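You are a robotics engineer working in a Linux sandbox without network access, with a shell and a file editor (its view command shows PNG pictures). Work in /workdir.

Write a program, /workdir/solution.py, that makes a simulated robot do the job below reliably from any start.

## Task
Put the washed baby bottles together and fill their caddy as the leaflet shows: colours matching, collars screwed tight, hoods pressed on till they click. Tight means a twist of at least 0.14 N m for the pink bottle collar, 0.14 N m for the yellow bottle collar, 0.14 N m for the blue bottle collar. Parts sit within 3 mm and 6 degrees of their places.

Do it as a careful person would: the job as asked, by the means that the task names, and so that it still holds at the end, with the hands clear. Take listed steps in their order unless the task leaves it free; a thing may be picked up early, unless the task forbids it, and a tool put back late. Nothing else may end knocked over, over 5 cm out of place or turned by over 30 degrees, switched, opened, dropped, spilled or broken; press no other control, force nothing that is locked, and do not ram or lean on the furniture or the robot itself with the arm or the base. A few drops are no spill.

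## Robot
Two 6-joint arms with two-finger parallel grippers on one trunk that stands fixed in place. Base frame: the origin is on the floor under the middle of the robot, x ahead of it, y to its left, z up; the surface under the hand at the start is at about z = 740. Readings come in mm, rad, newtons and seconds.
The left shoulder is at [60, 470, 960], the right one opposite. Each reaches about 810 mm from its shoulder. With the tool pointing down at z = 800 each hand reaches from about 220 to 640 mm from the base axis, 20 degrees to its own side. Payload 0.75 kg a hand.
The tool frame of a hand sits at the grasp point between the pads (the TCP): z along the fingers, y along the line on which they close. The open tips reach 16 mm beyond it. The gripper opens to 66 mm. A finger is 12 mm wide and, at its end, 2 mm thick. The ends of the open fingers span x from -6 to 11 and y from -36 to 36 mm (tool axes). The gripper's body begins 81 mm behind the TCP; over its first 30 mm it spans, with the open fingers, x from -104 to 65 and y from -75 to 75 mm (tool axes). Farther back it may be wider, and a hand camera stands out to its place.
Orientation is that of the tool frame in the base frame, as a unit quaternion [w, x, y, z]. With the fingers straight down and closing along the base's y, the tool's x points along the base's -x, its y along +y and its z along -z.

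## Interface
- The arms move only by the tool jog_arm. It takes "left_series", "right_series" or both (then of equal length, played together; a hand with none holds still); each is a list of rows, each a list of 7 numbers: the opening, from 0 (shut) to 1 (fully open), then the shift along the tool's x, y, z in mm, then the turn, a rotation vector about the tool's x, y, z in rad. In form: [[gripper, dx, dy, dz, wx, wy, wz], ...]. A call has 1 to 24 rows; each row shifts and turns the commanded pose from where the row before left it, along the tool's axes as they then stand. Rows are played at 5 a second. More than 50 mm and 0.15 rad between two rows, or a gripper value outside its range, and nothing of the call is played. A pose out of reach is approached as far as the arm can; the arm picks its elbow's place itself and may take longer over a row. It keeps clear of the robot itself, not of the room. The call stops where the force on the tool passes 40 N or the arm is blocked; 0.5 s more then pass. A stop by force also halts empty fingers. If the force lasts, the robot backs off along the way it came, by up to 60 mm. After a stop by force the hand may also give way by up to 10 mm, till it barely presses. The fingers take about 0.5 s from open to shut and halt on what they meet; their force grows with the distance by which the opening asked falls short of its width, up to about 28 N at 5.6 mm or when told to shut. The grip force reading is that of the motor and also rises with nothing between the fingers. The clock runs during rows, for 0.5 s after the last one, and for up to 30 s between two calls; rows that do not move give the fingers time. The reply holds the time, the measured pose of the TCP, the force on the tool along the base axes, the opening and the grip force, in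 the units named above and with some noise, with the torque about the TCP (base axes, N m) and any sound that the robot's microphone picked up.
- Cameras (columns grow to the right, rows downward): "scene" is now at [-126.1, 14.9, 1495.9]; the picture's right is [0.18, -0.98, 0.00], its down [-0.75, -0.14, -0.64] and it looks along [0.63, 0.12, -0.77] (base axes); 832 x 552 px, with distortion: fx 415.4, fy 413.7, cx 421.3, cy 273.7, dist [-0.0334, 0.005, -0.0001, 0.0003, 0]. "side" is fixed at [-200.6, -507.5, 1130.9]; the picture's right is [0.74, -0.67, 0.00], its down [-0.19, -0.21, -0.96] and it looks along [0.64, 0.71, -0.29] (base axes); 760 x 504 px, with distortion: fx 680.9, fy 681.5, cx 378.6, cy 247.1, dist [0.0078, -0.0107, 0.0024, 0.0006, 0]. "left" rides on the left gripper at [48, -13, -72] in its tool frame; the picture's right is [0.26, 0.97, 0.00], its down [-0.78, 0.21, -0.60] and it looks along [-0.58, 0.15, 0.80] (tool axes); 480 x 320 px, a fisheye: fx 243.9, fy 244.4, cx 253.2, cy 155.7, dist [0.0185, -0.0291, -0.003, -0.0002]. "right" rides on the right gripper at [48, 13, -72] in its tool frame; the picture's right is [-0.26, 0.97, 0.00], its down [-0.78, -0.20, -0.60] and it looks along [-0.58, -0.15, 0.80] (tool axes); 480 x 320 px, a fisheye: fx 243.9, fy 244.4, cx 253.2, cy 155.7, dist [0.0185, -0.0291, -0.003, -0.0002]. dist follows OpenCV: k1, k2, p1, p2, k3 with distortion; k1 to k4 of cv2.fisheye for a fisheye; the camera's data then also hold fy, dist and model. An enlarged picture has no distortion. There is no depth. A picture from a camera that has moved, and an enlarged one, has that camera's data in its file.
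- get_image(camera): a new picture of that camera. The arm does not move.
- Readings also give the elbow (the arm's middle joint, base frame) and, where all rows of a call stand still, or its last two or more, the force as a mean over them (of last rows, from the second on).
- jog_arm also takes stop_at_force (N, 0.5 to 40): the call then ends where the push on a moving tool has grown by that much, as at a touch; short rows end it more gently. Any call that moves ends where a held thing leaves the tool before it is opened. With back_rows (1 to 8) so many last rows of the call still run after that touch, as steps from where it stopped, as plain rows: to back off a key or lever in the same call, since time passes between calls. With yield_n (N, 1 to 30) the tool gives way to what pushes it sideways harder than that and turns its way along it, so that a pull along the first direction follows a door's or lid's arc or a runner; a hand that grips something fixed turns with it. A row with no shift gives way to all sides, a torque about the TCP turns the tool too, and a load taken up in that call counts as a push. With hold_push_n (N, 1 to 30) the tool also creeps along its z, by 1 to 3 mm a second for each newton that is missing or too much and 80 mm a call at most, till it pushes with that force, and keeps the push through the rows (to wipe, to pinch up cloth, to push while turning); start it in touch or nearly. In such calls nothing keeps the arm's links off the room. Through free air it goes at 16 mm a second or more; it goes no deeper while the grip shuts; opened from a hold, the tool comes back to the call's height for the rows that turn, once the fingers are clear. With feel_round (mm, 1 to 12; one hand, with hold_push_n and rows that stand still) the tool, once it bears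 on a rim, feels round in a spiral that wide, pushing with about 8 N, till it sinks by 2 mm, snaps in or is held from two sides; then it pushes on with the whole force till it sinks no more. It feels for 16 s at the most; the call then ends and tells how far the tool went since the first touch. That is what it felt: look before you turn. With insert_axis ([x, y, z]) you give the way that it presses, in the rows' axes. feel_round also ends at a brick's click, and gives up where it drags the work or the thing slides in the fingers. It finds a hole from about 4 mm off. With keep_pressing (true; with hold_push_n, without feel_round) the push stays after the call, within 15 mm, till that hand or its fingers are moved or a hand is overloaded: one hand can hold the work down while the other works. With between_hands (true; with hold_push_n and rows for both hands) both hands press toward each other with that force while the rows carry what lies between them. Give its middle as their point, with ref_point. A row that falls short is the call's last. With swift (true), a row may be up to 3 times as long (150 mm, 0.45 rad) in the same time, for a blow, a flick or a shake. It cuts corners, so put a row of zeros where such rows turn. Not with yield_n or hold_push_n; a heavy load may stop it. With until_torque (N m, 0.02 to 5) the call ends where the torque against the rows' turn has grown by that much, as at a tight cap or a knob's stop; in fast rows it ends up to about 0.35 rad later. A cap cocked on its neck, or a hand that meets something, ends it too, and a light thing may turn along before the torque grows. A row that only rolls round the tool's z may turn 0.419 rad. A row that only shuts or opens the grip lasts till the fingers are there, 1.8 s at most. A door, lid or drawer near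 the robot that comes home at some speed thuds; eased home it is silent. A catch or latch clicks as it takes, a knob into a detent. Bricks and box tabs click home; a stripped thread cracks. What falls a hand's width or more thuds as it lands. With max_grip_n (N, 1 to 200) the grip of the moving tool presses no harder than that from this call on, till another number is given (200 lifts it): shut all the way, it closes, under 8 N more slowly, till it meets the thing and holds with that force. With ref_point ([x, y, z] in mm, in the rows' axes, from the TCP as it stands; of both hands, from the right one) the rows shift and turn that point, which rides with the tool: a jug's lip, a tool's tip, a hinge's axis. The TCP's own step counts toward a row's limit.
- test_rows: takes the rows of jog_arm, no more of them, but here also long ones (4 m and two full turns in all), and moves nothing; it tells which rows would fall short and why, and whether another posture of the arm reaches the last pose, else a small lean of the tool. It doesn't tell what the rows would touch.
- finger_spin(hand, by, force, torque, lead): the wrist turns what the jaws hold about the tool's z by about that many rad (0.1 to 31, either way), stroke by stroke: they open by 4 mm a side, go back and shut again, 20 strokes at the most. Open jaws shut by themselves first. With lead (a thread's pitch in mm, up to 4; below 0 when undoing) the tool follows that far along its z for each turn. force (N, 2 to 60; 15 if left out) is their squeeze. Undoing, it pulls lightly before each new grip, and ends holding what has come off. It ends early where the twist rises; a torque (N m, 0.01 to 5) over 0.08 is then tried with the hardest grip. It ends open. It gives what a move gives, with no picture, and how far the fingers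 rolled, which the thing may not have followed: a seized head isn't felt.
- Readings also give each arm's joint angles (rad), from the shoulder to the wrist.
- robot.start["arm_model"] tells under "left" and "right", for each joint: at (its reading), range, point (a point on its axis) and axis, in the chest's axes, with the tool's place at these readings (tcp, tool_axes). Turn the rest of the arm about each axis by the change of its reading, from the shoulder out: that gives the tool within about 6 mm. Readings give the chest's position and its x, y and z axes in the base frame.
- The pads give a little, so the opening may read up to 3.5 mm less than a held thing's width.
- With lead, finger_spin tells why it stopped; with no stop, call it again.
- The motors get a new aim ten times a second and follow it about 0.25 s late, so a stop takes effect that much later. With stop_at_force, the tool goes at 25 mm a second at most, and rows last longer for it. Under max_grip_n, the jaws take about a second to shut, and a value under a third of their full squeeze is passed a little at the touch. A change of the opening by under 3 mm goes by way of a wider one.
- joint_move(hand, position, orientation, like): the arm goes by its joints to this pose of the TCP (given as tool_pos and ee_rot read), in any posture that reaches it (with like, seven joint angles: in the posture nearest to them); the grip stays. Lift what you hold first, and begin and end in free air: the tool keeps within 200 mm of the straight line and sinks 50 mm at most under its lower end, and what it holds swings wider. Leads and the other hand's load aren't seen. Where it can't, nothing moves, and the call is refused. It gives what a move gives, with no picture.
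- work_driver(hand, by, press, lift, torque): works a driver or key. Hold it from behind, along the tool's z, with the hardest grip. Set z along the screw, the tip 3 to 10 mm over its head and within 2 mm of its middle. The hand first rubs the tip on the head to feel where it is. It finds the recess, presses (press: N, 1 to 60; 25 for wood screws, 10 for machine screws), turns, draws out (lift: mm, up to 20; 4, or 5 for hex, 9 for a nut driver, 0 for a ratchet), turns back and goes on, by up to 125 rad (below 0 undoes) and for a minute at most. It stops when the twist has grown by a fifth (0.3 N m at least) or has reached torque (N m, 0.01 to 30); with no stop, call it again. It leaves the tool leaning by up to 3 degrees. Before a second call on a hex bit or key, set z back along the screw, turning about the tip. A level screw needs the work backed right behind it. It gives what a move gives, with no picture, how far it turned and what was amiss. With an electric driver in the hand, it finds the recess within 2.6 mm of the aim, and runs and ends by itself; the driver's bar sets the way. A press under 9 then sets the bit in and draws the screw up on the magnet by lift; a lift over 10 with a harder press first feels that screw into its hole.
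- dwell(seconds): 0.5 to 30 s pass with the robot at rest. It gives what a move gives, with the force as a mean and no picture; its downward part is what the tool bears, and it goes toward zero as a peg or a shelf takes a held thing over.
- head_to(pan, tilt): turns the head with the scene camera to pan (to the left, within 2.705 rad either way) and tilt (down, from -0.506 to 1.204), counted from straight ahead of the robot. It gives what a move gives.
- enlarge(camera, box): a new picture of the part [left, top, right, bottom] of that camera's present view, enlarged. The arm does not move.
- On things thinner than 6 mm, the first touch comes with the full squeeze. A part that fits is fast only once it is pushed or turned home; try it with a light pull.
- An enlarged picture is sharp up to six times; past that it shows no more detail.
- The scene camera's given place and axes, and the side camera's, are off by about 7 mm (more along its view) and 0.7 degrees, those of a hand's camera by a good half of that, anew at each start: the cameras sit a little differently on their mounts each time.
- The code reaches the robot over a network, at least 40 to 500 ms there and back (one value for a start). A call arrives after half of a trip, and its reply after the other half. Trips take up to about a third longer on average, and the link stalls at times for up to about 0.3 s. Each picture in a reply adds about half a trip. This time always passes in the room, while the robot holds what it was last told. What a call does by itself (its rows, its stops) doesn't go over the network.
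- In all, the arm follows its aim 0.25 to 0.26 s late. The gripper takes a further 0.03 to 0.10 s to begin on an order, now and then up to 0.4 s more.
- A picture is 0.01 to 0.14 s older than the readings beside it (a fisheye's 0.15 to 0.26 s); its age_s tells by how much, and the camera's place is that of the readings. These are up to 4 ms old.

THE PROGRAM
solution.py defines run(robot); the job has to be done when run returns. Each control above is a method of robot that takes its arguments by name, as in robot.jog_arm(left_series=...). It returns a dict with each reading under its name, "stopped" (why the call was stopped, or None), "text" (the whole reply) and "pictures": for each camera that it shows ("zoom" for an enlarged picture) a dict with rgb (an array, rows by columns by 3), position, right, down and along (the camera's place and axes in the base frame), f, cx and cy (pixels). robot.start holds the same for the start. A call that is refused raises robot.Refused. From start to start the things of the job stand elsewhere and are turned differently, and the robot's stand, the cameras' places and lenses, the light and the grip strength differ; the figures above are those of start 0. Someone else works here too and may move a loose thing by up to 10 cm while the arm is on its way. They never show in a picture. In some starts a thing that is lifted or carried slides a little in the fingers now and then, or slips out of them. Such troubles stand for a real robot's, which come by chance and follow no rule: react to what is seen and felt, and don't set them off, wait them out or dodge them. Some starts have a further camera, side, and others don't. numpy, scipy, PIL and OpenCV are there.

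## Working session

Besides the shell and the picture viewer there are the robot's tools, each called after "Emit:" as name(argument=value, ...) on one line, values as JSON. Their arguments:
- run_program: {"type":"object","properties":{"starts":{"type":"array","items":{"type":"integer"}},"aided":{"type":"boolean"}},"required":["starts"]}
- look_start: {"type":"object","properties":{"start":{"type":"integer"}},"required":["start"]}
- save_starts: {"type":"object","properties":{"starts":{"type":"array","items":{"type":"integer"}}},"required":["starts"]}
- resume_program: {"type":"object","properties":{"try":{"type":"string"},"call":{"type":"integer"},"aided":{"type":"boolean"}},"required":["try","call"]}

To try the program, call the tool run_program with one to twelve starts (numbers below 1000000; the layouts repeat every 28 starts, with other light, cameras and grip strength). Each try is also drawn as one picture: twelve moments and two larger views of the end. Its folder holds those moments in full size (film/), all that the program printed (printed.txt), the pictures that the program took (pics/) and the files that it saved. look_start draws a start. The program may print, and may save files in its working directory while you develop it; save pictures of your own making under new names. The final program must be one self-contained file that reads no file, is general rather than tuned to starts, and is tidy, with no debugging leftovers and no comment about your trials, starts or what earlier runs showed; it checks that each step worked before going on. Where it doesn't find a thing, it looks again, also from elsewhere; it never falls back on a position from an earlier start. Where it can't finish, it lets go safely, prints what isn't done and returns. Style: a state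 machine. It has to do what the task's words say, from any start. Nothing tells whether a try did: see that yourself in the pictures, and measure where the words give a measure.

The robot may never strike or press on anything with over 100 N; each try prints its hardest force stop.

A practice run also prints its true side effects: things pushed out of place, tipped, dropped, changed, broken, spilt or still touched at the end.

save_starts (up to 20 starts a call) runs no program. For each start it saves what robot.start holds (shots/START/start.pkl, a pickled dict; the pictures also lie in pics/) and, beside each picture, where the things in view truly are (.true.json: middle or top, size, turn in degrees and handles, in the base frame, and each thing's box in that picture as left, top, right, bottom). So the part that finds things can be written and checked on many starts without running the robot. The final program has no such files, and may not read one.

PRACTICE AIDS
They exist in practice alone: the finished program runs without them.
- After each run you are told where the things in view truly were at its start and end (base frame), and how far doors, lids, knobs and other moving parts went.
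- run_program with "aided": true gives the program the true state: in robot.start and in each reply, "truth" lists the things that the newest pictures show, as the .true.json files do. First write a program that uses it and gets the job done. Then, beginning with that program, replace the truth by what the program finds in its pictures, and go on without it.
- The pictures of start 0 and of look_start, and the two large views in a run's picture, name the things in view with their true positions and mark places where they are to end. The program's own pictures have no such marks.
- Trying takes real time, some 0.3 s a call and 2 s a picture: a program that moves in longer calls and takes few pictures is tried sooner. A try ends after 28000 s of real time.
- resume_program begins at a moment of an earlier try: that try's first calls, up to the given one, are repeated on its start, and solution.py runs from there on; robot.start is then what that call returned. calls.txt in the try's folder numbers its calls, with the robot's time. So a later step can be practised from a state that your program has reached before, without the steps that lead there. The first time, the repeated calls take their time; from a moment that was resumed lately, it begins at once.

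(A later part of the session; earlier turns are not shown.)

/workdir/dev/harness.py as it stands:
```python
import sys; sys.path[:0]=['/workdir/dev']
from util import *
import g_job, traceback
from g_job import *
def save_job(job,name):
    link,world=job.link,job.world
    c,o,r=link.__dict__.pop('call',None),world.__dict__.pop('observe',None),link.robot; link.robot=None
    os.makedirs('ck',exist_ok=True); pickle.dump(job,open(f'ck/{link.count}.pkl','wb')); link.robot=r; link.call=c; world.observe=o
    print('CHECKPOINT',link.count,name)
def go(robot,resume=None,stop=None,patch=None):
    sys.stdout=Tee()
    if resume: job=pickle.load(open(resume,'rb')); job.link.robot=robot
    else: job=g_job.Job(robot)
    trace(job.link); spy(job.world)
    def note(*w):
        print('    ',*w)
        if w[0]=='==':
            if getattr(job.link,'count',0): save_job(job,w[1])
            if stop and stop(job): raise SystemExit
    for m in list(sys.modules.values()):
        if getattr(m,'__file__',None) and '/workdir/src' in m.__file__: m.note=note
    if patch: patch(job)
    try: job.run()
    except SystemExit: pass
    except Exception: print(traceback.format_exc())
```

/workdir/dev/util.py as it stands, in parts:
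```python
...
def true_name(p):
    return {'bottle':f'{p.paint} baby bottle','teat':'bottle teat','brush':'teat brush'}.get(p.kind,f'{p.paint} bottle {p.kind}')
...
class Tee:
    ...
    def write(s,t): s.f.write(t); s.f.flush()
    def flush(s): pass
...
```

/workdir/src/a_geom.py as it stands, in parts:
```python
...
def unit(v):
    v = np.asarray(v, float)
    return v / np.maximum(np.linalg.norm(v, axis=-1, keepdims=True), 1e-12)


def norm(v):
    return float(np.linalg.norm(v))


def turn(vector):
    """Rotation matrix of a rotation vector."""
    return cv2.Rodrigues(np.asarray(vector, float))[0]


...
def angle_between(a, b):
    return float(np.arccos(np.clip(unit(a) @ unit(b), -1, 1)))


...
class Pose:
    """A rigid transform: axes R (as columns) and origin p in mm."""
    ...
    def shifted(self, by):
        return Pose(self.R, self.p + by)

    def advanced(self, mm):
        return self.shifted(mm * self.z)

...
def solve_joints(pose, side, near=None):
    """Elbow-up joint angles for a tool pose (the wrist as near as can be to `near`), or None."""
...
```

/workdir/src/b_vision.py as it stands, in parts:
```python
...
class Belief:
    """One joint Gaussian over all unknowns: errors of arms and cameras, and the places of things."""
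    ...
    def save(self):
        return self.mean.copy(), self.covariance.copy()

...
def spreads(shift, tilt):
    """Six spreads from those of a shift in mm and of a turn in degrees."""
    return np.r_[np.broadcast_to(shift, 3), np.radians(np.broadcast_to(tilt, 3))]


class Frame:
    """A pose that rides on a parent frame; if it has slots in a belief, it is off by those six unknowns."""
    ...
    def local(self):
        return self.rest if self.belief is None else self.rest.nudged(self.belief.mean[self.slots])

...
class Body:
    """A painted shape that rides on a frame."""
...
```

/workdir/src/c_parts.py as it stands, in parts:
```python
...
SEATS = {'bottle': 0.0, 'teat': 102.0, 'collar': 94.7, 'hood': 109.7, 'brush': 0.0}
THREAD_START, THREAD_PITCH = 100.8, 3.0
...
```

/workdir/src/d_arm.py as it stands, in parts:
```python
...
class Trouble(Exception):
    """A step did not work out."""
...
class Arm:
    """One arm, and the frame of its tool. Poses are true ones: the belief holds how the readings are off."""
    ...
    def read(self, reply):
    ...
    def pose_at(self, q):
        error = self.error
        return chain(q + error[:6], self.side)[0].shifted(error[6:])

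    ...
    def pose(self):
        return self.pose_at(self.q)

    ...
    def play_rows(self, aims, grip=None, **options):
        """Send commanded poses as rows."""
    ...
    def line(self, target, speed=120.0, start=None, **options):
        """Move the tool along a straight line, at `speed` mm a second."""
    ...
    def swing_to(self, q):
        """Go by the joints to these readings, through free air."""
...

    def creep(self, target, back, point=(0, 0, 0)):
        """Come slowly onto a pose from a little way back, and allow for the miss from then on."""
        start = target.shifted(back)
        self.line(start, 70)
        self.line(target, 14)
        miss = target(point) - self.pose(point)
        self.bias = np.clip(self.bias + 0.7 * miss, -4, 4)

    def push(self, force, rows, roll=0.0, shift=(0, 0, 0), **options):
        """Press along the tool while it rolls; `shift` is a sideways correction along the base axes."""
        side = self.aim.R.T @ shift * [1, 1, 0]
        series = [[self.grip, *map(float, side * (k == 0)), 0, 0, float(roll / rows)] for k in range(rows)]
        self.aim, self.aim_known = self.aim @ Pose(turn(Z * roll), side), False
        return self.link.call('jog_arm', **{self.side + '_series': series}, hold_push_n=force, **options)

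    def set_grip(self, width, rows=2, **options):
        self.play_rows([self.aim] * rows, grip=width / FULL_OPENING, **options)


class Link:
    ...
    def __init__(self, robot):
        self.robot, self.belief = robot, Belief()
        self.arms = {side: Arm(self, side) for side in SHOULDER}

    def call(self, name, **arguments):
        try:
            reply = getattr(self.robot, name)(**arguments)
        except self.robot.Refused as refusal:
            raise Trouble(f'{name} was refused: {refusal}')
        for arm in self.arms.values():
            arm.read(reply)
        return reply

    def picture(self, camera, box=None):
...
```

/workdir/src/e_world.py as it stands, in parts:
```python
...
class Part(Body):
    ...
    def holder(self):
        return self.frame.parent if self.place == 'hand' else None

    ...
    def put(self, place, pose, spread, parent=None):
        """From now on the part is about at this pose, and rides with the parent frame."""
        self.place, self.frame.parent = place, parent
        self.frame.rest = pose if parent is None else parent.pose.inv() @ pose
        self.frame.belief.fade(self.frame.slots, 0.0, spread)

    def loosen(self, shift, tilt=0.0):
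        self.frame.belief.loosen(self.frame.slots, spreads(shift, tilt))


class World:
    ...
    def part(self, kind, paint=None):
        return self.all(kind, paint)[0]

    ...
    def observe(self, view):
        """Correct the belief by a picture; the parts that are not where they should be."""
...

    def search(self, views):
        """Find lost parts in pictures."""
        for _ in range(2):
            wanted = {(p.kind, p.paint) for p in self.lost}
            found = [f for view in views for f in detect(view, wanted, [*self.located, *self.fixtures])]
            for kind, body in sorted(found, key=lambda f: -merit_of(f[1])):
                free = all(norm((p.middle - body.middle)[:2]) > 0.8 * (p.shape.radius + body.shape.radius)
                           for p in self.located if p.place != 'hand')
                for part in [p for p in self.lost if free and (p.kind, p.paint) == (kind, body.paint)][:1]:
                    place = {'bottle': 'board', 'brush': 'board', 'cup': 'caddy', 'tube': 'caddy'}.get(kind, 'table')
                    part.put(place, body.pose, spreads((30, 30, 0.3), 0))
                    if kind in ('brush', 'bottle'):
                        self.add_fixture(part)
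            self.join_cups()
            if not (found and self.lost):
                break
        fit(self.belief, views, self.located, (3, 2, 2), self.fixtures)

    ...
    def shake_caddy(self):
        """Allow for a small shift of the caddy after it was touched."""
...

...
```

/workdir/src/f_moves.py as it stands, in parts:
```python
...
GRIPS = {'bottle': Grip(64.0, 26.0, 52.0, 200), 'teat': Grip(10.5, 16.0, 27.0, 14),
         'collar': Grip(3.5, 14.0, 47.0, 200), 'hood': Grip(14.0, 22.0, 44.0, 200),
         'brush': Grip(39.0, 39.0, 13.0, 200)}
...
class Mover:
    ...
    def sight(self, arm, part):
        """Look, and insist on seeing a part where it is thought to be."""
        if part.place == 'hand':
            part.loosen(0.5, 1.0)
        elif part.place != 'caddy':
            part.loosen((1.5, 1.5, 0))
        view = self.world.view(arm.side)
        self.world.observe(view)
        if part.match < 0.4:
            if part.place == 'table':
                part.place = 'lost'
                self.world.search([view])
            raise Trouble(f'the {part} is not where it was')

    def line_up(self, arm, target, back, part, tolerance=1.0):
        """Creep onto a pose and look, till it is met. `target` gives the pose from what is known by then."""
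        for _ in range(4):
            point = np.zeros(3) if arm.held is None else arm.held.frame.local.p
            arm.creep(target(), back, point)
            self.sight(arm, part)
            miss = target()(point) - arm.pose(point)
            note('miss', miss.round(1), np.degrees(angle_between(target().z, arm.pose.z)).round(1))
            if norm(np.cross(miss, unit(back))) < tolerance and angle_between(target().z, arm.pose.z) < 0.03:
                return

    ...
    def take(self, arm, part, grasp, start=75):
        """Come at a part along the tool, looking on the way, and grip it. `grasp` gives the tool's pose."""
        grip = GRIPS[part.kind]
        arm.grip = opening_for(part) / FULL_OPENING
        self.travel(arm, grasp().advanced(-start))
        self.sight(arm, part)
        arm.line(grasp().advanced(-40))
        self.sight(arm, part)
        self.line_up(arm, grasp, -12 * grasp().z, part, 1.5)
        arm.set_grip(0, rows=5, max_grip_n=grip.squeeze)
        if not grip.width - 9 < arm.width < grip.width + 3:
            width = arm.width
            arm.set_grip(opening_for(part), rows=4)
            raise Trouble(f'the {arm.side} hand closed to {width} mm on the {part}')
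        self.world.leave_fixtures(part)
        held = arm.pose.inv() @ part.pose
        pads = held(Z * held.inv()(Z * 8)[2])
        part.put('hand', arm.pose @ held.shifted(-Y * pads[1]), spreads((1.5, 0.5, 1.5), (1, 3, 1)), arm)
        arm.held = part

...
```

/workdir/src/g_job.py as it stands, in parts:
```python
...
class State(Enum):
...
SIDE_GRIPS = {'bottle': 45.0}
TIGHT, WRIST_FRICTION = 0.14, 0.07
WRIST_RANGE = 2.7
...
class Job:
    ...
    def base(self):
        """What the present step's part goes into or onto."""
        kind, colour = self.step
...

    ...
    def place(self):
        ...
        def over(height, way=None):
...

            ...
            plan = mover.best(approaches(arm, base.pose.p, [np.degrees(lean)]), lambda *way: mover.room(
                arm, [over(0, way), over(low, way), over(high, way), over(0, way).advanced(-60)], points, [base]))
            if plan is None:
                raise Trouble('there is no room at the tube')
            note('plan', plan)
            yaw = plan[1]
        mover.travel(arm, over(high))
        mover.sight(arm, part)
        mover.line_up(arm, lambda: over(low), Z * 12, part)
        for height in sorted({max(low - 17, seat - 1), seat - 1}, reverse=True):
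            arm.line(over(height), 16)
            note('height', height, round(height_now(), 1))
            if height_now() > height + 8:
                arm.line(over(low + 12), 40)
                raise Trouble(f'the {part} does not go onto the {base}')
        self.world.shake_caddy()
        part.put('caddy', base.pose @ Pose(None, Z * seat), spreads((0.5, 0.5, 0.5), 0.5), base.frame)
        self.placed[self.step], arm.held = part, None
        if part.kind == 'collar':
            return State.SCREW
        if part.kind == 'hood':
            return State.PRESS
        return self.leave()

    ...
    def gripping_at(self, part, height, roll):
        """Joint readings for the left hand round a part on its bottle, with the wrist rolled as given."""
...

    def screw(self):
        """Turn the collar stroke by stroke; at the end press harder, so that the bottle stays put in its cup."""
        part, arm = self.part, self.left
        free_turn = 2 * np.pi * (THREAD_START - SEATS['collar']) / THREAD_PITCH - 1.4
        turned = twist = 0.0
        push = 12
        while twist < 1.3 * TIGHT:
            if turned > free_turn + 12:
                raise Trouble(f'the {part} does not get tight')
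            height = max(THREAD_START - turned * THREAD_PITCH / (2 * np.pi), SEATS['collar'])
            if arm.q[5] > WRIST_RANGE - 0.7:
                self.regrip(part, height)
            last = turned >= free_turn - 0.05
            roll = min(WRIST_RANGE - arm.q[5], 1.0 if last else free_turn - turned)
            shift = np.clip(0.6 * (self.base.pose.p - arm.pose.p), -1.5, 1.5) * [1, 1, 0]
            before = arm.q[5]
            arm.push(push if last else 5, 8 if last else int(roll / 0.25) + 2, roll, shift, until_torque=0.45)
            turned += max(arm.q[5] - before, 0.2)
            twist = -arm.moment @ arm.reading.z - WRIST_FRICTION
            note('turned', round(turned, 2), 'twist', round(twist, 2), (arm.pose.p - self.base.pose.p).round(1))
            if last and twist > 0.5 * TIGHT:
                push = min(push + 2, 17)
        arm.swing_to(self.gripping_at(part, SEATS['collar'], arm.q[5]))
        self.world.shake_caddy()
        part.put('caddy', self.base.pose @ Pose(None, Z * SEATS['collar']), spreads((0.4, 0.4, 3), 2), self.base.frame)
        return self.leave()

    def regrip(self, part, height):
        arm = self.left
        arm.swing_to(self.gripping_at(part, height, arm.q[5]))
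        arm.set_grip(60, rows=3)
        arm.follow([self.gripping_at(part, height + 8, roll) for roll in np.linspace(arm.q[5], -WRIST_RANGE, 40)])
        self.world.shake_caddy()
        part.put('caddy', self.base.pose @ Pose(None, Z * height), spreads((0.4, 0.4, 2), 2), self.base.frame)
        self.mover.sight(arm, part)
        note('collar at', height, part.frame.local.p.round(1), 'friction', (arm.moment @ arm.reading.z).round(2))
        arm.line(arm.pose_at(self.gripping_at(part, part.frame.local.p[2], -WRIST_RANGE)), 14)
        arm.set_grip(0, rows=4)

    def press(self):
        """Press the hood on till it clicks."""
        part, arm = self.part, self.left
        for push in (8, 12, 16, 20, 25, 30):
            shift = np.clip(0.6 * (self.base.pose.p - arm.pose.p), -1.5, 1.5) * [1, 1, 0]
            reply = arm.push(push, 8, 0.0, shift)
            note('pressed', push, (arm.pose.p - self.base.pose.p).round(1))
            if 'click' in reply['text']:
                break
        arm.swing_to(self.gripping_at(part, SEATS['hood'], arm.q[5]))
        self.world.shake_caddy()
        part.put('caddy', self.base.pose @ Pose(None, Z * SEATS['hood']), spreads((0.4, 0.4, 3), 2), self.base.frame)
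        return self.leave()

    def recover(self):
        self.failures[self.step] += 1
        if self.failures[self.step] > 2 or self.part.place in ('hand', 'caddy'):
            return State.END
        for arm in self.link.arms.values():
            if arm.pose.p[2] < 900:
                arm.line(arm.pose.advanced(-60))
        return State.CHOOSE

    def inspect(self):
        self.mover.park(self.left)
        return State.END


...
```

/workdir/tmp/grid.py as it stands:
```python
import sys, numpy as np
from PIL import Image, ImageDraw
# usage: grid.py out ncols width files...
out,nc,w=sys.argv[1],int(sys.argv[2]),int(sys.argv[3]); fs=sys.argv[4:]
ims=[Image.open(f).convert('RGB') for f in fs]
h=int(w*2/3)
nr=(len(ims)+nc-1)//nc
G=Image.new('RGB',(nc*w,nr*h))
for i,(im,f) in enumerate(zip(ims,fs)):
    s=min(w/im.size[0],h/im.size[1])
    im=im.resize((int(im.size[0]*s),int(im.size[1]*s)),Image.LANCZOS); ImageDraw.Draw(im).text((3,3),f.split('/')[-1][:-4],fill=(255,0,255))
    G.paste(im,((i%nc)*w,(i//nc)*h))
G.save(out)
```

```bash
cd /workdir; awk '/CHECKPOINT/,0' runs/016_start2/log.txt > /tmp/x; head -4 /tmp/x | cut -c1-1500; grep -e '#' -e TRUTH /tmp/x | sed -E "s/'(box|size|handles)': [^]]*\]//g" | cut -c1-330
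```

```text
CHECKPOINT 32 above
   #33 t69 jog_a r n4  p[461.4 -66.8 787.7] w41.5 g33.4 F[-1.3 -0.9  3.7] Mz0.0  
"t: 69.1\nleft_tool_pos: [429.2, 408.6, 982.7]\nleft_ee_rot: [-0.006, 0.001, 1.0, 0.001]\nleft_contact_force: [0.1, -0.5, -0.7]\nleft_moment: [0.02, 0.04, -0.01]\nleft_grip_width: 66.0\nleft_finger_force: 0.1\nleft_joint angles: [0.164, 0.087, 0.0, 1.723, 0.0, 1.344, 0.161]\nleft_elbow: [144.1, 455.9, 1254.3]\nright_tool_pos: [462.6, -65.7, 787.3]\nright_ee_rot: [0.011, -0.399, 0.917, 0.002]\nright_contact_force: [-1.3, -0.9, 3.7]\nright_moment: [0.05, 0.02, 0.0]\nright_grip_width: 41.5\nright_finger_force: 33.4\nright_joint angles: [0.789, 0.972, 0.0, 0.915, -0.003, 1.236, -0.033]\nright_elbow: [258.0, -269.9, 1080.1]\nright joints allow a turn about the tool's z of: [2.967, -2.967]\nchest position: [0.1, -0.1, 959.9]\nchest axes: [[1.0, 0.0, 0.0], [0.0, 1.0, 0.0], [0.0, 0.0, 1.0]]\nhead pan, tilt: [0.185, 0.867" ['stopped', 'text', 't', 'chest position', 'chest axes', 'head pan, tilt', 'truth', 'pictures']
TRUTH [{'name': 'blue bottle collar', 'centre': [463.0, -66.0, 751.0], 'size': [48.0, 48.0, 22.0], 'yaw': 79.0, 'tilt': 0, 'foot_top_z': [740.0, 762.0]}, {'name': 'blue bottle hood', 'centre': [463.0, -67.0, 779.0], 'size': [45.0, 45.0, 44.0], 'yaw': 61.0, 'tilt': 0, 'foot_top_z': [757.0, 801.0]}]
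   #33 t69 jog_a r n4  p[461.4 -66.8 787.7] w41.5 g33.4 F[-1.3 -0.9  3.7] Mz0.0  
TRUTH [{'name': 'blue bottle collar', 'centre': [463.0, -66.0, 751.0], , 'yaw': 79.0, 'tilt': 0, 'foot_top_z': [740.0, 762.0]}, {'name': 'blue bottle hood', 'centre': [463.0, -67.0, 779.0], , 'yaw': 61.0, 'tilt': 0, 'foot_top_z': [757.0, 801.0]}]
   #35 t70 jog_a r n2  p[461.6 -66.1 786.3] w41.5 g32.8 F[-9.1 -9.   3.6] Mz0.04  heard: snap
TRUTH [{'name': 'blue bottle collar', 'centre': [464.0, -65.0, 751.0], , 'yaw': 79.0, 'tilt': 1, 'foot_top_z': [740.0, 762.0]}, {'name': 'blue bottle hood', 'centre': [464.0, -66.0, 777.0], , 'yaw': 61.0, 'tilt': 1, 'foot_top_z': [755.0, 799.0]}]
   #37 t73 jog_a r n8 {'hold_push_n': 10} p[463.6 -64.  785.5] w41.5 g33.5 F[-10.4 -11.5  12.9] Mz0.06  
TRUTH [{'name': 'blue bottle collar', 'centre': [466.0, -64.0, 751.0], , 'yaw': 79.0, 'tilt': 0, 'foot_top_z': [740.0, 761.0]}, {'name': 'blue bottle hood', 'centre': [466.0, -64.0, 777.0], , 'yaw': 61.0, 'tilt': 0, 'foot_top_z': [755.0, 799.0]}]
   #39 t74 joint r n0  p[461.8 -65.6 785.9] w41.5 g33.1 F[ 3.2  3.3 -1. ] Mz-0.01  
   #40 t76 jog_a r n4  p[461.1 -65.9 786. ] w60.5 g0.0 F[ 2.8  2.5 -1.4] Mz0.01  
   #41 t77 jog_a r n2  p[460.6 -66.2 820.5] w60.5 g0.1 F[-0.4  0.  -4.8] Mz0.04  
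   #42 t79 jog_a r n4  p[460.9 -65.4 825.2] w11.5 g0.1 F[ 5.1  5.8 -3.2] Mz0.01  
   #43 t81 jog_a r n4  p[462.5 -64.8 815.9] w11.5 g0.1 F[3.6 3.4 6.8] Mz0.01  
TRUTH [{'name': 'blue bottle collar', 'centre': [464.0, -66.0, 751.0], , 'yaw': 79.0, 'tilt': 0, 'foot_top_z': [740.0, 761.0]}, {'name': 'blue bottle hood', 'centre': [464.0, -66.0, 777.0], , 'yaw': 61.0, 'tilt': 0, 'foot_top_z': [755.0, 799.0]}]
   #45 t83 jog_a r n8 {'hold_push_n': 10} p[463.  -64.1 816. ] w11.5 g0.1 F[ 2.3  3.3 13.6] Mz0.01  
TRUTH [{'name': 'blue bottle collar', 'centre': [464.0, -65.0, 751.0], , 'yaw': 79.0, 'tilt': 0, 'foot_top_z': [740.0, 762.0]}, {'name': 'blue bottle hood', 'centre': [464.0, -65.0, 777.0], , 'yaw': 61.0, 'tilt': 0, 'foot_top_z': [755.0, 799.0]}]
   #47 t86 jog_a r n8 {'hold_push_n': 15} p[464.5 -62.5 815.7] w11.5 g0.1 F[ 2.3  2.7 17. ] Mz-0.01  
TRUTH [{'name': 'blue bottle collar', 'centre': [466.0, -64.0, 751.0], , 'yaw': 79.0, 'tilt': 0, 'foot_top_z': [740.0, 762.0]}, {'name': 'blue bottle hood', 'centre': [466.0, -63.0, 777.0], , 'yaw': 61.0, 'tilt': 0, 'foot_top_z': [755.0, 799.0]}]
   #49 t89 jog_a r n8 {'hold_push_n': 20} p[465.9 -61.4 815.9] w11.5 g0.0 F[-1.3  0.  22.2] Mz-0.03  
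TRUTH [{'name': 'blue bottle collar', 'centre': [467.0, -62.0, 751.0], , 'yaw': 79.0, 'tilt': 0, 'foot_top_z': [740.0, 762.0]}, {'name': 'blue bottle hood', 'centre': [467.0, -62.0, 777.0], , 'yaw': 61.0, 'tilt': 0, 'foot_top_z': [755.0, 799.0]}]
   #51 t91 jog_a r n8 {'hold_push_n': 25} p[468.1 -59.6 815.6] w11.5 g0.1 F[-4.7 -5.  27. ] Mz-0.03  
TRUTH [{'name': 'blue bottle collar', 'centre': [469.0, -60.0, 751.0], , 'yaw': 79.0, 'tilt': 0, 'foot_top_z': [740.0, 762.0]}, {'name': 'blue bottle hood', 'centre': [469.0, -60.0, 777.0], , 'yaw': 61.0, 'tilt': 0, 'foot_top_z': [755.0, 799.0]}]
   #53 t94 jog_a r n8 {'hold_push_n': 30} p[470.2 -57.5 815.8] w11.5 g0.1 F[-7.1 -6.1 33.6] Mz-0.02  
TRUTH [{'name': 'blue bottle collar', 'centre': [472.0, -58.0, 751.0], , 'yaw': 79.0, 'tilt': 0, 'foot_top_z': [740.0, 762.0]}, {'name': 'blue bottle hood', 'centre': [472.0, -58.0, 777.0], , 'yaw': 61.0, 'tilt': 0, 'foot_top_z': [755.0, 799.0]}]
   #55 t95 joint r n0  p[460.7 -67.2 820.3] w11.5 g0.1 F[ 1.6  1.1 -5.9] Mz0.01  
   #56 t96 jog_a r n2  p[460.3 -68.1 850.8] w11.5 g0.0 F[ 3.5  2.6 -4.4] Mz-0.02  
TRUTH [{'name': 'blue bottle collar', 'centre': [467.0, -63.0, 751.0], , 'yaw': 79.0, 'tilt': 0, 'foot_top_z': [740.0, 761.0]}, {'name': 'blue bottle hood', 'centre': [467.0, -63.0, 777.0], , 'yaw': 61.0, 'tilt': 0, 'foot_top_z': [755.0, 799.0]}]
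```

```bash
cd /workdir; grep -B1 -h heard runs/015_start0/log.txt | grep -v '^--' | cut -c1-170; grep -h -o "heard.*" runs/0*/log.txt | sort | uniq -c
```

```text
     miss [-0.6  2.1 -8.3] 0.5
   #503 t933 jog_a l n5  p[500.9 115.2 888.6] w43.0 g28.4 F[ 2.4 -2.1  9.2] Mz0.03  heard: snap
     miss [-0.3  0.2 -1.1] 0.2
   #555 t1023 jog_a l n5  p[498.2 283.4 888.7] w43.0 g27.9 F[2.3 0.7 4. ] Mz0.07  heard: snap
     miss [ 0.3 -1.  -1.9] 0.1
   #604 t1108 jog_a l n5  p[500.5 198.3 889.1] w42.3 g27.3 F[0.2 0.8 5.5] Mz0.03  heard: snap
      1 heard: sna" ['stopped', 'text', 't', 'chest position', 'chest axes', 'head pan, tilt', 'heard', 'truth', 'pictures']
      4 heard: snap
```

```bash
cd /workdir
python3 - <<'EOF'
p='/workdir/src/d_arm.py'; s=open(p).read()
a=s.index("    def creep("); b=s.index("    def push(")
s=s[:a]+'''    def creep(self, target, back, point=(0, 0, 0)):
        """Come slowly onto a pose from a little way back, and allow for the miss from then on."""
        across = unit(np.cross(Z, target.p - SHOULDER[self.side]))
        self.line(target.shifted(back + 3 * across), 70)
        self.line(target, 16)
        miss = target(point) - self.pose(point)
        self.bias = np.clip(self.bias + 0.7 * miss, -5, 5)

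    def arrive(self, target, way):
        """Go slowly to a pose in the direction `way`, and on if the tool falls short of it."""
        self.line(target, 16)
        for _ in range(2):
            short = (target.p - self.pose.p) @ unit(way)
            if short < 2:
                break
            self.play_rows([self.aim.shifted(unit(way) * min(short, 4) * share) for share in (0.4, 0.8)])

'''+s[b:]
s=s.replace('''        for arm in self.arms.values():
            arm.read(reply)
''','''        for arm in self.arms.values():
            arm.read(reply)
        self.heard += str(reply.get('heard') or '')
''').replace('''        self.arms = {side: Arm(self, side) for side in SHOULDER}
''','''        self.arms = {side: Arm(self, side) for side in SHOULDER}
        self.heard = ''
''')
open(p,'w').write(s)

p='/workdir/src/e_world.py'; s=open(p).read()
s=s.replace('''    def search(self, views):''','''    def find_in_hand(self, view, part):
        """Find anew how a part sits in the fingers, as it may have slid or tipped between them."""
        tool, trials = part.holder.pose, []
        down = tool.R.T @ -Z * [1, 0, 1]
        for slide in (0, 5, 11, 18):
            for tip in np.radians([0, 12, -12, 28, -28]):
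                belief = Belief()
                rest = part.frame.local.turned(turn(Y * tip), Z * 8).shifted(slide * down)
                frame = Frame(rest, Frame(tool), belief, belief.add(spreads((3, 0.7, 3), (1.5, 6, 1.5))))
                trials.append(Body(part.shape, part.paint, frame))
                fit(belief, [view], trials[-1:], (10, 6, 3, 2))
        best = max(trials, key=merit_of)
        if best.match > max(part.match + 0.1, 0.4):
            part.put('hand', best.pose, spreads((1.5, 0.5, 1.5), (1, 3, 1)), part.holder)
            self.observe(view)

    def search(self, views):''')
open(p,'w').write(s)

p='/workdir/src/f_moves.py'; s=open(p).read()
s=s.replace('''        self.world.observe(view)
        if part.match < 0.4:''','''        self.world.observe(view)
        if part.holder is arm and part.match < 0.65:
            note('refit', part.match)
            self.world.find_in_hand(view, part)
        if part.match < 0.4:''')
s=s.replace("            part.loosen(0.5, 1.0)\n","            part.loosen((1.0, 0.3, 1.0), (0.7, 1.5, 0.7))\n")
s=s.replace("        for _ in range(4):\n            point","        for slack in (1.0, 1.2, 1.5, 1.8, 2.2):\n            point")
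s=s.replace("< tolerance and angle","< slack * tolerance and angle")
s=s.replace('''        self.line_up(arm, grasp, -12 * grasp().z, part, 1.5)
''','''        self.line_up(arm, grasp, -15 * grasp().z, part, 1.8)
        if (grasp().p - arm.pose.p) @ grasp().z > 2:
            arm.arrive(grasp(), grasp().z)
''')
open(p,'w').write(s)

p='/workdir/src/g_job.py'; s=open(p).read()
s=s.replace("mover.line_up(arm, lambda: over(low), Z * 12, part)\n","mover.line_up(arm, lambda: over(low), Z * 15, part)\n        self.link.heard = ''\n")
s=s.replace("TIGHT, WRIST_FRICTION = 0.14, 0.07","TIGHT, WRIST_FRICTION = 0.14, 0.05")
a=s.index("        free_turn = 2"); b=s.index("        arm.swing_to(self.gripping_at(part, SEATS['collar']")
s=s[:a]+'''        free_turn = 2 * np.pi * (THREAD_START - SEATS['collar']) / THREAD_PITCH - 0.8
        turned, twists = 0.0, [0.0]
        while sum(twist > 1.2 * TIGHT for twist in twists) < 2:
            if turned > free_turn + 14:
                raise Trouble(f'the {part} does not get tight')
            height = max(THREAD_START - turned * THREAD_PITCH / (2 * np.pi), SEATS['collar'])
            slid = self.base.pose(Z * (height + GRIPS['collar'].tips + 17))[2] - arm.pose.p[2]
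            if arm.q[5] > WRIST_RANGE - 0.6 or slid > 4:
                self.regrip(part, height)
            last = turned >= free_turn - 0.1
            roll = min(WRIST_RANGE - arm.q[5], 0.8 if last else free_turn - turned)
            push = 5 if not last else 15 if max(twists) > 0.7 * TIGHT else 12
            before = arm.q[5]
            arm.push(push, 6 if last else int(roll / 0.25) + 2, roll, self.drift(), until_torque=0.45)
            turned += max(arm.q[5] - before, 0.2)
            twists.append(-arm.moment @ arm.reading.z - WRIST_FRICTION)
            note('turned', round(turned, 2), 'twist', round(twists[-1], 2), (arm.pose.p - self.base.pose.p).round(1))
'''+s[b:]
s=s.replace('''    def screw(self):''','''    def drift(self):
        """A sideways step that brings the left hand back over the bottle while it presses."""
        return np.clip(0.6 * (self.base.pose.p - self.left.pose.p), -1.5, 1.5) * [1, 1, 0]

    def screw(self):''')
s=s.replace("self.gripping_at(part, height + 8, roll)","self.gripping_at(part, height + 14, roll)")
s=s.replace("        arm.line(arm.pose_at(self.gripping_at(part, part.frame.local.p[2], -WRIST_RANGE)), 14)\n","        arm.arrive(arm.pose_at(self.gripping_at(part, part.frame.local.p[2], -WRIST_RANGE)), -Z)\n")
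a=s.index("        for push in (8, 12, 16, 20, 25, 30)"); b=s.index("        self.world.shake_caddy()\n        part.put('caddy', self.base.pose @ Pose(None, Z * SEATS['hood'])")
s=s[:a]+'''        for push in (6, 10, 15):
            if 'snap' not in self.link.heard:
                arm.push(push, 8, 0.0, self.drift())
        if not arm.aim_known:
            arm.swing_to(self.gripping_at(part, SEATS['hood'], arm.q[5]))
        if 'snap' not in self.link.heard:
            raise Trouble(f'the {part} does not click')
'''+s[b:]
a=s.index("    def recover(self):"); b=s.index("    def inspect(self):")
s=s[:a]+'''    def recover(self):
        self.failures[self.step] += 1
        if self.failures[self.step] > 2 or self.part.place == 'caddy':
            return State.END
        for arm in self.link.arms.values():
            if arm.held and arm.width < GRIPS[arm.held.kind].width - 12:
                note('dropped')
                return State.END
            if arm.pose.p[2] < 860:
                arm.line(arm.pose.advanced(-50))
        return State.CHOOSE

'''+s[b:]
open(p,'w').write(s)

p='/workdir/dev/harness.py'; s=open(p).read()
s=s.replace('''    def note(*w):''','''    watch(job)
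    def note(*w):''')
s=s.replace("def go(",'''def things(r):
    T=r.get('truth') or []; return T['things'] if isinstance(T,dict) else T
def watch(job):
    """Log the true pose of the present part beside the believed one, and the joint lags."""
    link,world=job.link,job.world; call=link.call; observe=world.observe; last=[[]]; lags=open('lags.txt','w')
    def c(name,**a):
        r=call(name,**a)
        if name in('get_image','enlarge'): last[0]=things(r)
        if name=='jog_arm' and 'hold_push_n' not in a:
            arm=link.arms['left' if 'left_series' in a else 'right']; qa=solve_joints(arm.aim,arm.side,arm.q)
            if qa is not None: lags.write(json.dumps([link.count,arm.side,len(a[arm.side+'_series']),*[list(np.round(v,5)) for v in(qa,arm.q,arm.goal)]])+'\\n'); lags.flush()
        return r
    def o(view,*a,**k):
        r=observe(view,*a,**k); p=job.part
        if p is not None:
            C=[t for t in last[0] if t['name']==true_name(p)]
            if C:
                t=min(C,key=lambda t:norm(t['centre']-p.middle)); e=p.middle-t['centre']
                others=[q.middle-u['centre'] for q in world.located if q is not p and q.kind!='teat' and q.visible>20 for u in last[0] if u['name']==true_name(q)]
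                rel=e-np.median(others,axis=0) if others else e*np.nan
                print(f"  truth {p.place} {t['centre']} tilt {t['tilt']} vs {np.degrees(angle_between(p.pose.z,Z)):.0f} err {e.round(1)} rel {rel.round(1)} m{p.match:.2f}",('yaws',[u['yaw'] for u in last[0] if p.paint in u['name'] and 'hood' not in u['name']]) if p.kind=='collar' and p.place=='caddy' else '')
        return r
    link.call=c; world.observe=o
def go(''')
s=s.replace("            if stop and stop(job)","            if w[1]=='RECOVER':\n                Image.fromarray(job.link.picture('scene',[200,100,650,400])['rgb']).save(f'ov/{job.link.count:04d}_trouble.jpg')\n            if stop and stop(job)")
open(p,'w').write(s)
EOF
cat > solution.py <<'EOF'
import sys; sys.path[:0]=['/workdir/dev']
from harness import go
def run(robot): go(robot)
EOF
python3 -c "import solution"
```

```text
(no output)
```

Emit:
run_program(starts=[18,19,8,23], aided=true)

```text
start 18: the program ran to its end; ended at 1023 s after 567 calls; force stops 0; side effects: none; picture: runs/017_start18/film.png
truly, at the start (base frame, mm): pink baby bottle middle [407.0, 496.0, 800.0], turned 68.0 degrees; bottle teat middle [387.0, 299.0, 760.0], turned 120.0 degrees; yellow baby bottle middle [486.0, 464.0, 800.0], turned 138.0 degrees; bottle teat middle [387.0, 231.0, 760.0], turned 97.0 degrees; blue baby bottle middle [328.0, 527.0, 800.0], turned -152.0 degrees; bottle teat middle [362.0, 164.0, 760.0], turned 120.0 degrees; teat brush middle [463.0, 407.0, 805.0], turned 68.0 degrees; pink bottle collar middle [531.0, -37.0, 751.0], turned 101.0 degrees; pink bottle hood middle [464.0, -145.0, 762.0], turned 63.0 degrees; yellow bottle collar middle [292.0, -31.0, 751.0], turned 112.0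 degrees; yellow bottle hood middle [636.0, -13.0, 762.0], turned 90.0 degrees; blue bottle collar middle [390.0, 16.0, 751.0], turned 55.0 degrees; blue bottle hood middle [316.0, -111.0, 762.0], turned 75.0 degrees; bottle drying board middle [400.0, 477.0, 765.0], turned -112.0 degrees; baby bottle caddy middle [495.0, 175.0, 760.0], turned -90.0 degrees; baby bottle leaflet middle [736.0, 268.0, 873.0], turned -86.0 degrees
truly, at the end (base frame, mm): pink baby bottle middle [490.0, 280.0, 801.0], turned -54.0 degrees; bottle teat middle [491.0, 196.0, 870.0], turned -5.0 degrees; yellow baby bottle middle [491.0, 196.0, 801.0], turned -108.0 degrees; bottle teat middle [491.0, 112.0, 870.0], turned 3.0 degrees; blue baby bottle middle [491.0, 112.0, 801.0], turned -168.0 degrees; bottle teat middle [490.0, 280.0, 870.0], turned 6.0 degrees; teat brush middle [463.0, 407.0, 805.0], turned 68.0 degrees; pink bottle collar middle [490.0, 280.0, 854.0], turned 99.0 degrees; pink bottle hood middle [490.0, 280.0, 880.0], turned 115.0 degrees; yellow bottle collar middle [491.0, 196.0, 854.0], turned 91.0 degrees; yellow bottle hood middle [636.0, -13.0, 762.0], turned 90.0 degrees; blue bottle collar middle [491.0, 112.0, 854.0], turned 57.0 degrees; blue bottle hood middle [491.0, 112.0, 880.0], turned 103.0 degrees; baby bottle caddy middle [492.0, 176.0, 760.0], turned -89.0 degrees; juicer lid middle [350.0, -355.0, 782.0], turned 90.0 degrees; baby bottle leaflet middle [736.0, 268.0, 873.0], turned -86.0 degrees

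start 19: the program ran to its end; ended at 636 s after 348 calls; force stops 0; side effects: bb collar yellow is still touched; picture: runs/017_start19/film.png
truly, at the start (base frame, mm): pink baby bottle middle [506.0, 432.0, 800.0], turned 92.0 degrees; bottle teat middle [314.0, 277.0, 760.0], turned 81.0 degrees; yellow baby bottle middle [591.0, 435.0, 800.0], turned 162.0 degrees; bottle teat middle [412.0, 282.0, 760.0], turned 71.0 degrees; blue baby bottle middle [422.0, 428.0, 800.0], turned -128.0 degrees; bottle teat middle [304.0, 191.0, 760.0], turned 116.0 degrees; teat brush middle [594.0, 373.0, 805.0], turned 92.0 degrees; pink bottle collar middle [645.0, -41.0, 751.0], turned 53.0 degrees; pink bottle hood middle [528.0, -61.0, 762.0], turned 83.0 degrees; yellow bottle collar middle [332.0, -4.0, 751.0], turned 80.0 degrees; yellow bottle hood middle [624.0, -156.0, 762.0], turned 66.0 degrees; blue bottle collar middle [434.0, -36.0, 751.0], turned 98.0 degrees; blue bottle hood middle [298.0, -74.0, 762.0], turned 99.0 degrees; bottle drying board middle [507.0, 412.0, 765.0], turned -88.0 degrees; baby bottle caddy middle [495.0, 175.0, 760.0], turned -90.0 degrees; juicer lid middle [350.0, -355.0, 782.0], turned 90.0 degrees
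truly, at the end (base frame, mm): pink baby bottle middle [496.0, 280.0, 801.0], turned 60.0 degrees; bottle teat middle [496.0, 195.0, 870.0], turned 76.0 degrees; yellow baby bottle middle [495.0, 195.0, 801.0], turned -57.0 degrees; bottle teat middle [495.0, 110.0, 870.0], turned 79.0 degrees; blue baby bottle middle [496.0, 109.0, 801.0], turned -97.0 degrees; bottle teat middle [496.0, 280.0, 870.0], turned 145.0 degrees; teat brush middle [594.0, 373.0, 805.0], turned 92.0 degrees; pink bottle collar middle [645.0, -41.0, 751.0], turned 53.0 degrees; pink bottle hood middle [528.0, -61.0, 762.0], turned 83.0 degrees; yellow bottle collar middle [495.0, 195.0, 858.0], turned -38.0 degrees; yellow bottle hood middle [624.0, -156.0, 762.0], turned 66.0 degrees; blue bottle collar middle [434.0, -36.0, 751.0], turned 98.0 degrees; blue bottle hood middle [288.0, -113.0, 762.0], turned -176.0 degrees; baby bottle caddy middle [495.0, 175.0, 760.0], turned -90.0 degrees; bottle drying board middle [507.0, 412.0, 765.0], turned -88.0 degrees; juicer lid middle [350.0, -355.0, 782.0], turned 90.0 degrees

start 8: the program ran to its end; ended at 1385 s after 658 calls; force stops 0; side effects: bb brush is still touched; picture: runs/017_start8/film.png
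truly, at the start (base frame, mm): pink baby bottle middle [506.0, 477.0, 800.0], turned 64.0 degrees; bottle teat middle [314.0, 289.0, 760.0], turned 71.0 degrees; yellow baby bottle middle [582.0, 439.0, 800.0], turned 134.0 degrees; bottle teat middle [324.0, 206.0, 760.0], turned 99.0 degrees; blue baby bottle middle [429.0, 514.0, 800.0], turned -156.0 degrees; bottle teat middle [408.0, 137.0, 760.0], turned 84.0 degrees; teat brush middle [555.0, 384.0, 805.0], turned 64.0 degrees; pink bottle collar middle [581.0, 10.0, 751.0], turned 108.0 degrees; pink bottle hood middle [436.0, -154.0, 762.0], turned 96.0 degrees; yellow bottle collar middle [348.0, -51.0, 751.0], turned 98.0 degrees; yellow bottle hood middle [562.0, -134.0, 762.0], turned 72.0 degrees; blue bottle collar middle [325.0, 42.0, 751.0], turned 103.0 degrees; blue bottle hood middle [363.0, -168.0, 762.0], turned 124.0 degrees; baby bottle caddy middle [495.0, 175.0, 760.0], turned -90.0 degrees; bottle drying board middle [497.0, 459.0, 765.0], turned -116.0 degrees
truly, at the end (base frame, mm): pink baby bottle middle [494.0, 280.0, 801.0], turned -143.0 degrees; bottle teat middle [495.0, 280.0, 870.0], turned -156.0 degrees; yellow baby bottle middle [493.0, 195.0, 801.0], turned 163.0 degrees; bottle teat middle [493.0, 196.0, 870.0], turned -116.0 degrees; blue baby bottle middle [492.0, 110.0, 801.0], turned 102.0 degrees; bottle teat middle [492.0, 111.0, 870.0], turned -106.0 degrees; teat brush middle [500.0, 56.0, 850.0], turned 130.0 degrees; pink bottle collar middle [494.0, 280.0, 854.0], turned 17.0 degrees; pink bottle hood middle [494.0, 280.0, 880.0], turned 148.0 degrees; yellow bottle collar middle [493.0, 195.0, 854.0], turned -2.0 degrees; yellow bottle hood middle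 [493.0, 195.0, 880.0], turned 122.0 degrees; blue bottle collar middle [492.0, 110.0, 854.0], turned 20.0 degrees; blue bottle hood middle [492.0, 110.0, 880.0], turned 155.0 degrees; baby bottle caddy middle [493.0, 175.0, 760.0], turned -91.0 degrees; juicer lid middle [350.0, -355.0, 782.0], turned 90.0 degrees; baby bottle leaflet middle [791.0, 151.0, 873.0], turned -91.0 degrees

start 23: the program ran to its end; ended at 1284 s after 568 calls; force stops 0; side effects: none; picture: runs/017_start23/film.png
truly, at the start (base frame, mm): pink baby bottle middle [442.0, 481.0, 800.0], turned 100.0 degrees; bottle teat middle [383.0, 273.0, 760.0], turned 95.0 degrees; yellow baby bottle middle [525.0, 495.0, 800.0], turned 170.0 degrees; bottle teat middle [361.0, 184.0, 760.0], turned 123.0 degrees; blue baby bottle middle [358.0, 466.0, 800.0], turned -120.0 degrees; bottle teat middle [404.0, 111.0, 760.0], turned 87.0 degrees; teat brush middle [536.0, 434.0, 805.0], turned 100.0 degrees; pink bottle collar middle [566.0, -24.0, 751.0], turned 123.0 degrees; pink bottle hood middle [397.0, -38.0, 762.0], turned 101.0 degrees; yellow bottle collar middle [303.0, 44.0, 751.0], turned 78.0 degrees; yellow bottle hood middle [680.0, -83.0, 762.0], turned 117.0 degrees; blue bottle collar middle [478.0, -23.0, 751.0], turned 100.0 degrees; blue bottle hood middle [356.0, -123.0, 762.0], turned 74.0 degrees; baby bottle caddy middle [495.0, 175.0, 760.0], turned -90.0 degrees; bottle drying board middle [445.0, 461.0, 765.0], turned -80.0 degrees; juicer lid middle [350.0, -355.0, 782.0], turned 90.0 degrees
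truly, at the end (base frame, mm): pink baby bottle middle [493.0, 281.0, 801.0], turned 142.0 degrees; bottle teat middle [493.0, 196.0, 870.0], turned -54.0 degrees; yellow baby bottle middle [493.0, 196.0, 801.0], turned 115.0 degrees; bottle teat middle [493.0, 281.0, 870.0], turned -133.0 degrees; blue baby bottle middle [495.0, 111.0, 801.0], turned 35.0 degrees; bottle teat middle [495.0, 111.0, 870.0], turned -133.0 degrees; teat brush middle [536.0, 434.0, 805.0], turned 100.0 degrees; pink bottle collar middle [493.0, 281.0, 854.0], turned -9.0 degrees; pink bottle hood middle [493.0, 281.0, 880.0], turned 138.0 degrees; yellow bottle collar middle [493.0, 196.0, 854.0], turned 8.0 degrees; yellow bottle hood middle [680.0, -83.0, 762.0], turned 117.0 degrees; blue bottle collar middle [495.0, 111.0, 854.0], turned -9.0 degrees; blue bottle hood middle [495.0, 111.0, 880.0], turned 111.0 degrees; baby bottle caddy middle [494.0, 175.0, 760.0], turned -90.0 degrees; juicer lid middle [350.0, -355.0, 782.0], turned 90.0 degrees; baby bottle leaflet middle [736.0, 236.0, 873.0], turned -84.0 degrees
```

```bash
cd /workdir; for s in 18 19 8 23; do echo "--- $s"; ls -l --time-style=full-iso runs/017_start$s/ck | sort -k7 | awk '{print $7}' | cut -c1-8 | sed -n '2p;$p' | tr '\n' ' '; echo; grep -n -E '^[A-Z_]+:|Traceback|Error|refit|dropped' runs/017_start$s/log.txt | cut -c1-200; done
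```

```text
--- 18
19:20:08 19:38:29 
283:     refit 0.6271186440677966
354:     refit 0.48314606741573035
458:PICK: the yellow collar is not where it was
470:PICK: the yellow collar is not where it was
506:     refit 0.5497630331753555
1030:PICK: no hand can get at the yellow hood
1037:PICK: no hand can get at the yellow hood
1044:PICK: no hand can get at the yellow hood
--- 19
19:20:06 19:30:36 
143:     refit 0.6284403669724771
622:SCREW: jog_arm was refused: row 1 steps farther than a row can; nothing moved
--- 8
19:20:08 19:43:39 
281:     refit 0.6261127596439169
1096:     refit 0.6126126126126126
1137:PLACE: the brush does not go onto the green tube
1164:PLACE: the brush does not go onto the green tube
1201:PLACE: the brush does not go onto the green tube
--- 23
19:20:12 19:41:46 
74:     refit 0.6353276353276354
175:     refit 0.5076452599388379
276:     refit 0.6477272727272727
1027:PICK: no hand can get at the yellow hood
1034:PICK: no hand can get at the yellow hood
1041:PICK: no hand can get at the yellow hood
```

```bash
cd /workdir; sed -n 1085,1140p runs/017_start8/log.txt | grep -v CHECK | cut -c1-170; echo; sed -n 445,475p runs/017_start18/log.txt | cut -c1-170
```

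```text
  look599 0.4s pcup0.9 pbot0.5 gbru1.0
  truth board [555.0, 384.0, 805.0] tilt 0 vs 0 err [-2.4 11.7 -0.3] rel [nan nan nan] m0.96 
   #600 t1278 jog_a l n2  p[539.1 406.6 813.8] w29.9 g0.1 F[-6.7  2.3  3.9] Mz-0.22  
   #601 t1280 jog_a l n6  p[548.2 398.7 803.9] w29.9 g0.0 F[-7.   1.3  4.9] Mz-0.2  
  look602 0.1s gbru0.9
  truth board [555.0, 384.0, 805.0] tilt 0 vs 0 err [-4.1 12.  -0.3] rel [nan nan nan] m0.93 
     miss [-1.  -0.8  0.5] 0.3
   #603 t1283 jog_a l n5 {'max_grip_n': 200} p[549.  398.6 803.6] w12.2 g33.7 F[-5.7  0.   4. ] Mz-0.2  
   #604 t1285 jog_a l n5  p[547.4 399.1 859. ] w12.2 g32.9 F[ 1.5  0.9 -6. ] Mz-0.1  
  look605 0.1s gbru0.6
  truth hand [555.0, 385.0, 861.0] tilt 0 vs 2 err [-2.5 10.8  0.7] rel [nan nan nan] m0.61 
     refit 0.6126126126126126
  look605 0.1s gbru0.9
  truth hand [555.0, 385.0, 861.0] tilt 0 vs 10 err [-8.4 13.6 -1.9] rel [nan nan nan] m0.87 
     == CHOOSE ('brush', 'green')
     == PLACE ('brush', 'green')
     plan (np.float64(1.8440256581420584), np.float64(0.6425981669450244), np.float64(0.5948660465385298))
   #606 t1292 jog_a l n21  p[495.   60.5 879.6] w12.2 g32.8 F[-9.2 12.8 -0.4] Mz-0.1  
  look607 1.5s pcup1.0 ycup0.8 bcup0.8 ybot1.0 bbot0.6 bcol1.0 gtub0.5 gbru1.0
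  truth hand [499.0, 54.0, 879.0] tilt 11 vs 1 err [-4.6  5.2  0.4] rel [-3.9 -5.8  0.3] m0.95 
   #608 t1296 jog_a l n2  p[495.6  64.8 851.8] w12.2 g32.8 F[ 5.9 -9.8  1.1] Mz0.15  
   #609 t1298 jog_a l n5  p[495.2  62.8 839.8] w12.2 g33.0 F[-9.2 12.5  1.4] Mz-0.14  
  look610 1.1s ycup1.0 bcup0.9 bbot0.8 gtub0.9 gbru0.9
  truth hand [500.0, 56.0, 839.0] tilt 11 vs 1 err [-5.   4.7  1.4] rel [-4.2 -6.3  1.4] m0.89 
     miss [ 1.7 -0.1  2.8] 0.6
   #611 t1302 jog_a l n2  p[498.5  63.2 857.9] w12.2 g33.1 F[  6.9 -10.6  -4.4] Mz-0.12  
   #612 t1304 jog_a l n5  p[495.5  63.2 842. ] w12.2 g33.1 F[-11.2  16.    1.1] Mz-0.01  
  look613 0.9s ycup1.0 bcup0.9 bbot0.7 gtub0.8 gbru0.9
  truth hand [500.0, 57.0, 841.0] tilt 10 vs 1 err [-4.8  4.   2. ] rel [-3.9 -7.   2. ] m0.93 
     miss [ 1.4 -0.7  0.2] 0.6
   #614 t1307 jog_a l n2  p[497.7  61.2 857. ] w12.2 g32.9 F[ 0.4 -0.3 -5.4] Mz-0.11  
   #615 t1309 jog_a l n5  p[497.2  60.4 844.7] w12.2 g32.9 F[-5.   7.5  2.5] Mz0.11  
  look616 1.4s ycup0.9 bcup0.9 bbot0.6 gtub0.7 gbru1.0
  truth hand [502.0, 54.0, 844.0] tilt 10 vs 1 err [-5.2  4.7  1.9] rel [-4.3 -6.3  1.9] m0.98 
     miss [-0.2  2.1 -2.7] 0.6
   #617 t1312 jog_a l n2  p[497.9  60.6 856.4] w12.2 g32.5 F[ 12.1 -17.1  -4.7] Mz-0.08  
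   #618 t1314 jog_a l n5  p[495.2  60.8 842.5] w12.2 g32.7 F[ 2.2 -2.7  2.9] Mz0.16  
  look619 1.1s ycup1.0 bcup0.9 bbot0.7 gtub0.8 gbru0.9
  truth hand [500.0, 55.0, 842.0] tilt 10 vs 0 err [-5.3  4.1  1.5] rel [-4.3 -7.   1.5] m0.91 
     miss [ 1.5  1.8 -0.3] 0.3
   #620 t1318 jog_a l n2  p[496.6  64.  855.4] w12.2 g32.5 F[ 10.1 -16.5  -3.9] Mz0.07  
   #621 t1320 jog_a l n5  p[496.2  64.7 840.4] w12.2 g33.3 F[-10.3  13.7   1.4] Mz0.0  
  look622 1.1s ycup1.0 bcup0.9 bbot0.7 gtub0.9 gbru0.9
  truth hand [501.0, 58.0, 840.0] tilt 10 vs 1 err [-5.2  4.5  1.6] rel [-4.2 -6.6  1.5] m0.93 
     miss [ 0.8 -2.   1.7] 0.6
   #623 t1324 jog_a l n6  p[496.5  61.5 826.3] w12.2 g33.1 F[ 4.3 -4.   3.5] Mz0.15  
     height 21 22.2
   #624 t1326 jog_a l n7  p[496.3  60.4 816.6] w12.2 g32.6 F[-3.2 -0.9 14.3] Mz0.15  
     height -1.0 12.4
   #625 t1328 jog_a l n7  p[497.6  61.6 853.3] w12.2 g33.1 F[ 7.7 -9.5 -4.4] Mz-0.13  
PLACE: the brush does not go onto the green tube
     == RECOVER ('brush', 'green')
   #627 t1330 jog_a l n3  p[473.9  42.2 895.1] w12.2 g32.5 F[-8.5 13.   0. ] Mz-0.12  

  truth caddy [495.0, 109.0, 870.0] tilt 0 vs 0 err [-0.9  1.  -0. ] rel [ 1.  -0.3  0.3] m0.97 
     sits [ -0.1  -0.2 102. ] 0.0
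     == CHOOSE ('teat', 'blue')
CHECKPOINT 247 CHOOSE
     == PICK ('collar', 'yellow')
CHECKPOINT 247 PICK
     plan left 12.0 [-65.   0.]
   #248 t437 jog_a l n10  p[288.3 -30.9 836.1] w63.8 g0.1 F[ 1.5 -3.5  3.6] Mz0.03  
  look249 0.4s ycol1.0 bcol0.9 phoo1.0 bhoo1.0 gtub1.0
  truth table [292.0, -31.0, 751.0] tilt 0 vs 0 err [-0.9 -0.3 -0.2] rel [-0.7 -0.4  0.7] m0.98 
   #250 t439 jog_a l n2  p[290.  -30.1 800.9] w63.8 g0.1 F[ 0.8 -2.7  3.9] Mz-0.06  
  look251 0.5s ycol0.0 bcol0.8 phoo0.9 bhoo1.0
  truth table [326.0, 23.0, 751.0] tilt 0 vs 0 err [-34.8 -54.   -0.2] rel [-34.6 -54.1   0.7] m0.03 
PICK: the yellow collar is not where it was
     == RECOVER ('collar', 'yellow')
CHECKPOINT 251 RECOVER
   #253 t441 jog_a l n3  p[289.  -27.1 847.2] w63.8 g0.1 F[ 0.5 -0.1 -5. ] Mz-0.01  
     == CHOOSE ('collar', 'yellow')
CHECKPOINT 253 CHOOSE
     == PICK ('collar', 'yellow')
CHECKPOINT 253 PICK
     plan left 11.3 [-41.   0.]
   #254 t443 jog_a l n7  p[315.1   9.3 834.3] w63.8 g0.1 F[  5.1 -10.3  -3.5] Mz-0.07  
  look255 0.5s ycup1.0 pcol0.9 ycol0.1 bcol0.9 phoo0.9 yhoo1.0
  truth table [326.0, 23.0, 751.0] tilt 0 vs 0 err [ -8.5 -13.8  -0.2] rel [ -7.6 -14.4   0.1] m0.12 
PICK: the yellow collar is not where it was
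     == RECOVER ('collar', 'yellow')
CHECKPOINT 255 RECOVER
   #257 t446 jog_a l n3  p[313.7  12.4 880.1] w63.8 g0.1 F[ 0.7  0.2 -5.7] Mz0.02  
     == CHOOSE ('collar', 'yellow')
CHECKPOINT 257 CHOOSE
```

```bash
cd /workdir; python3 tmp/grid.py tmp/a.png 2 800 runs/017_start8/ov/{0602,0605,0610,0626_trouble}.jpg; ls runs/017_start8/pics | tail -3
```

```text
713_left.png
717_zoom.json
717_zoom.png
```

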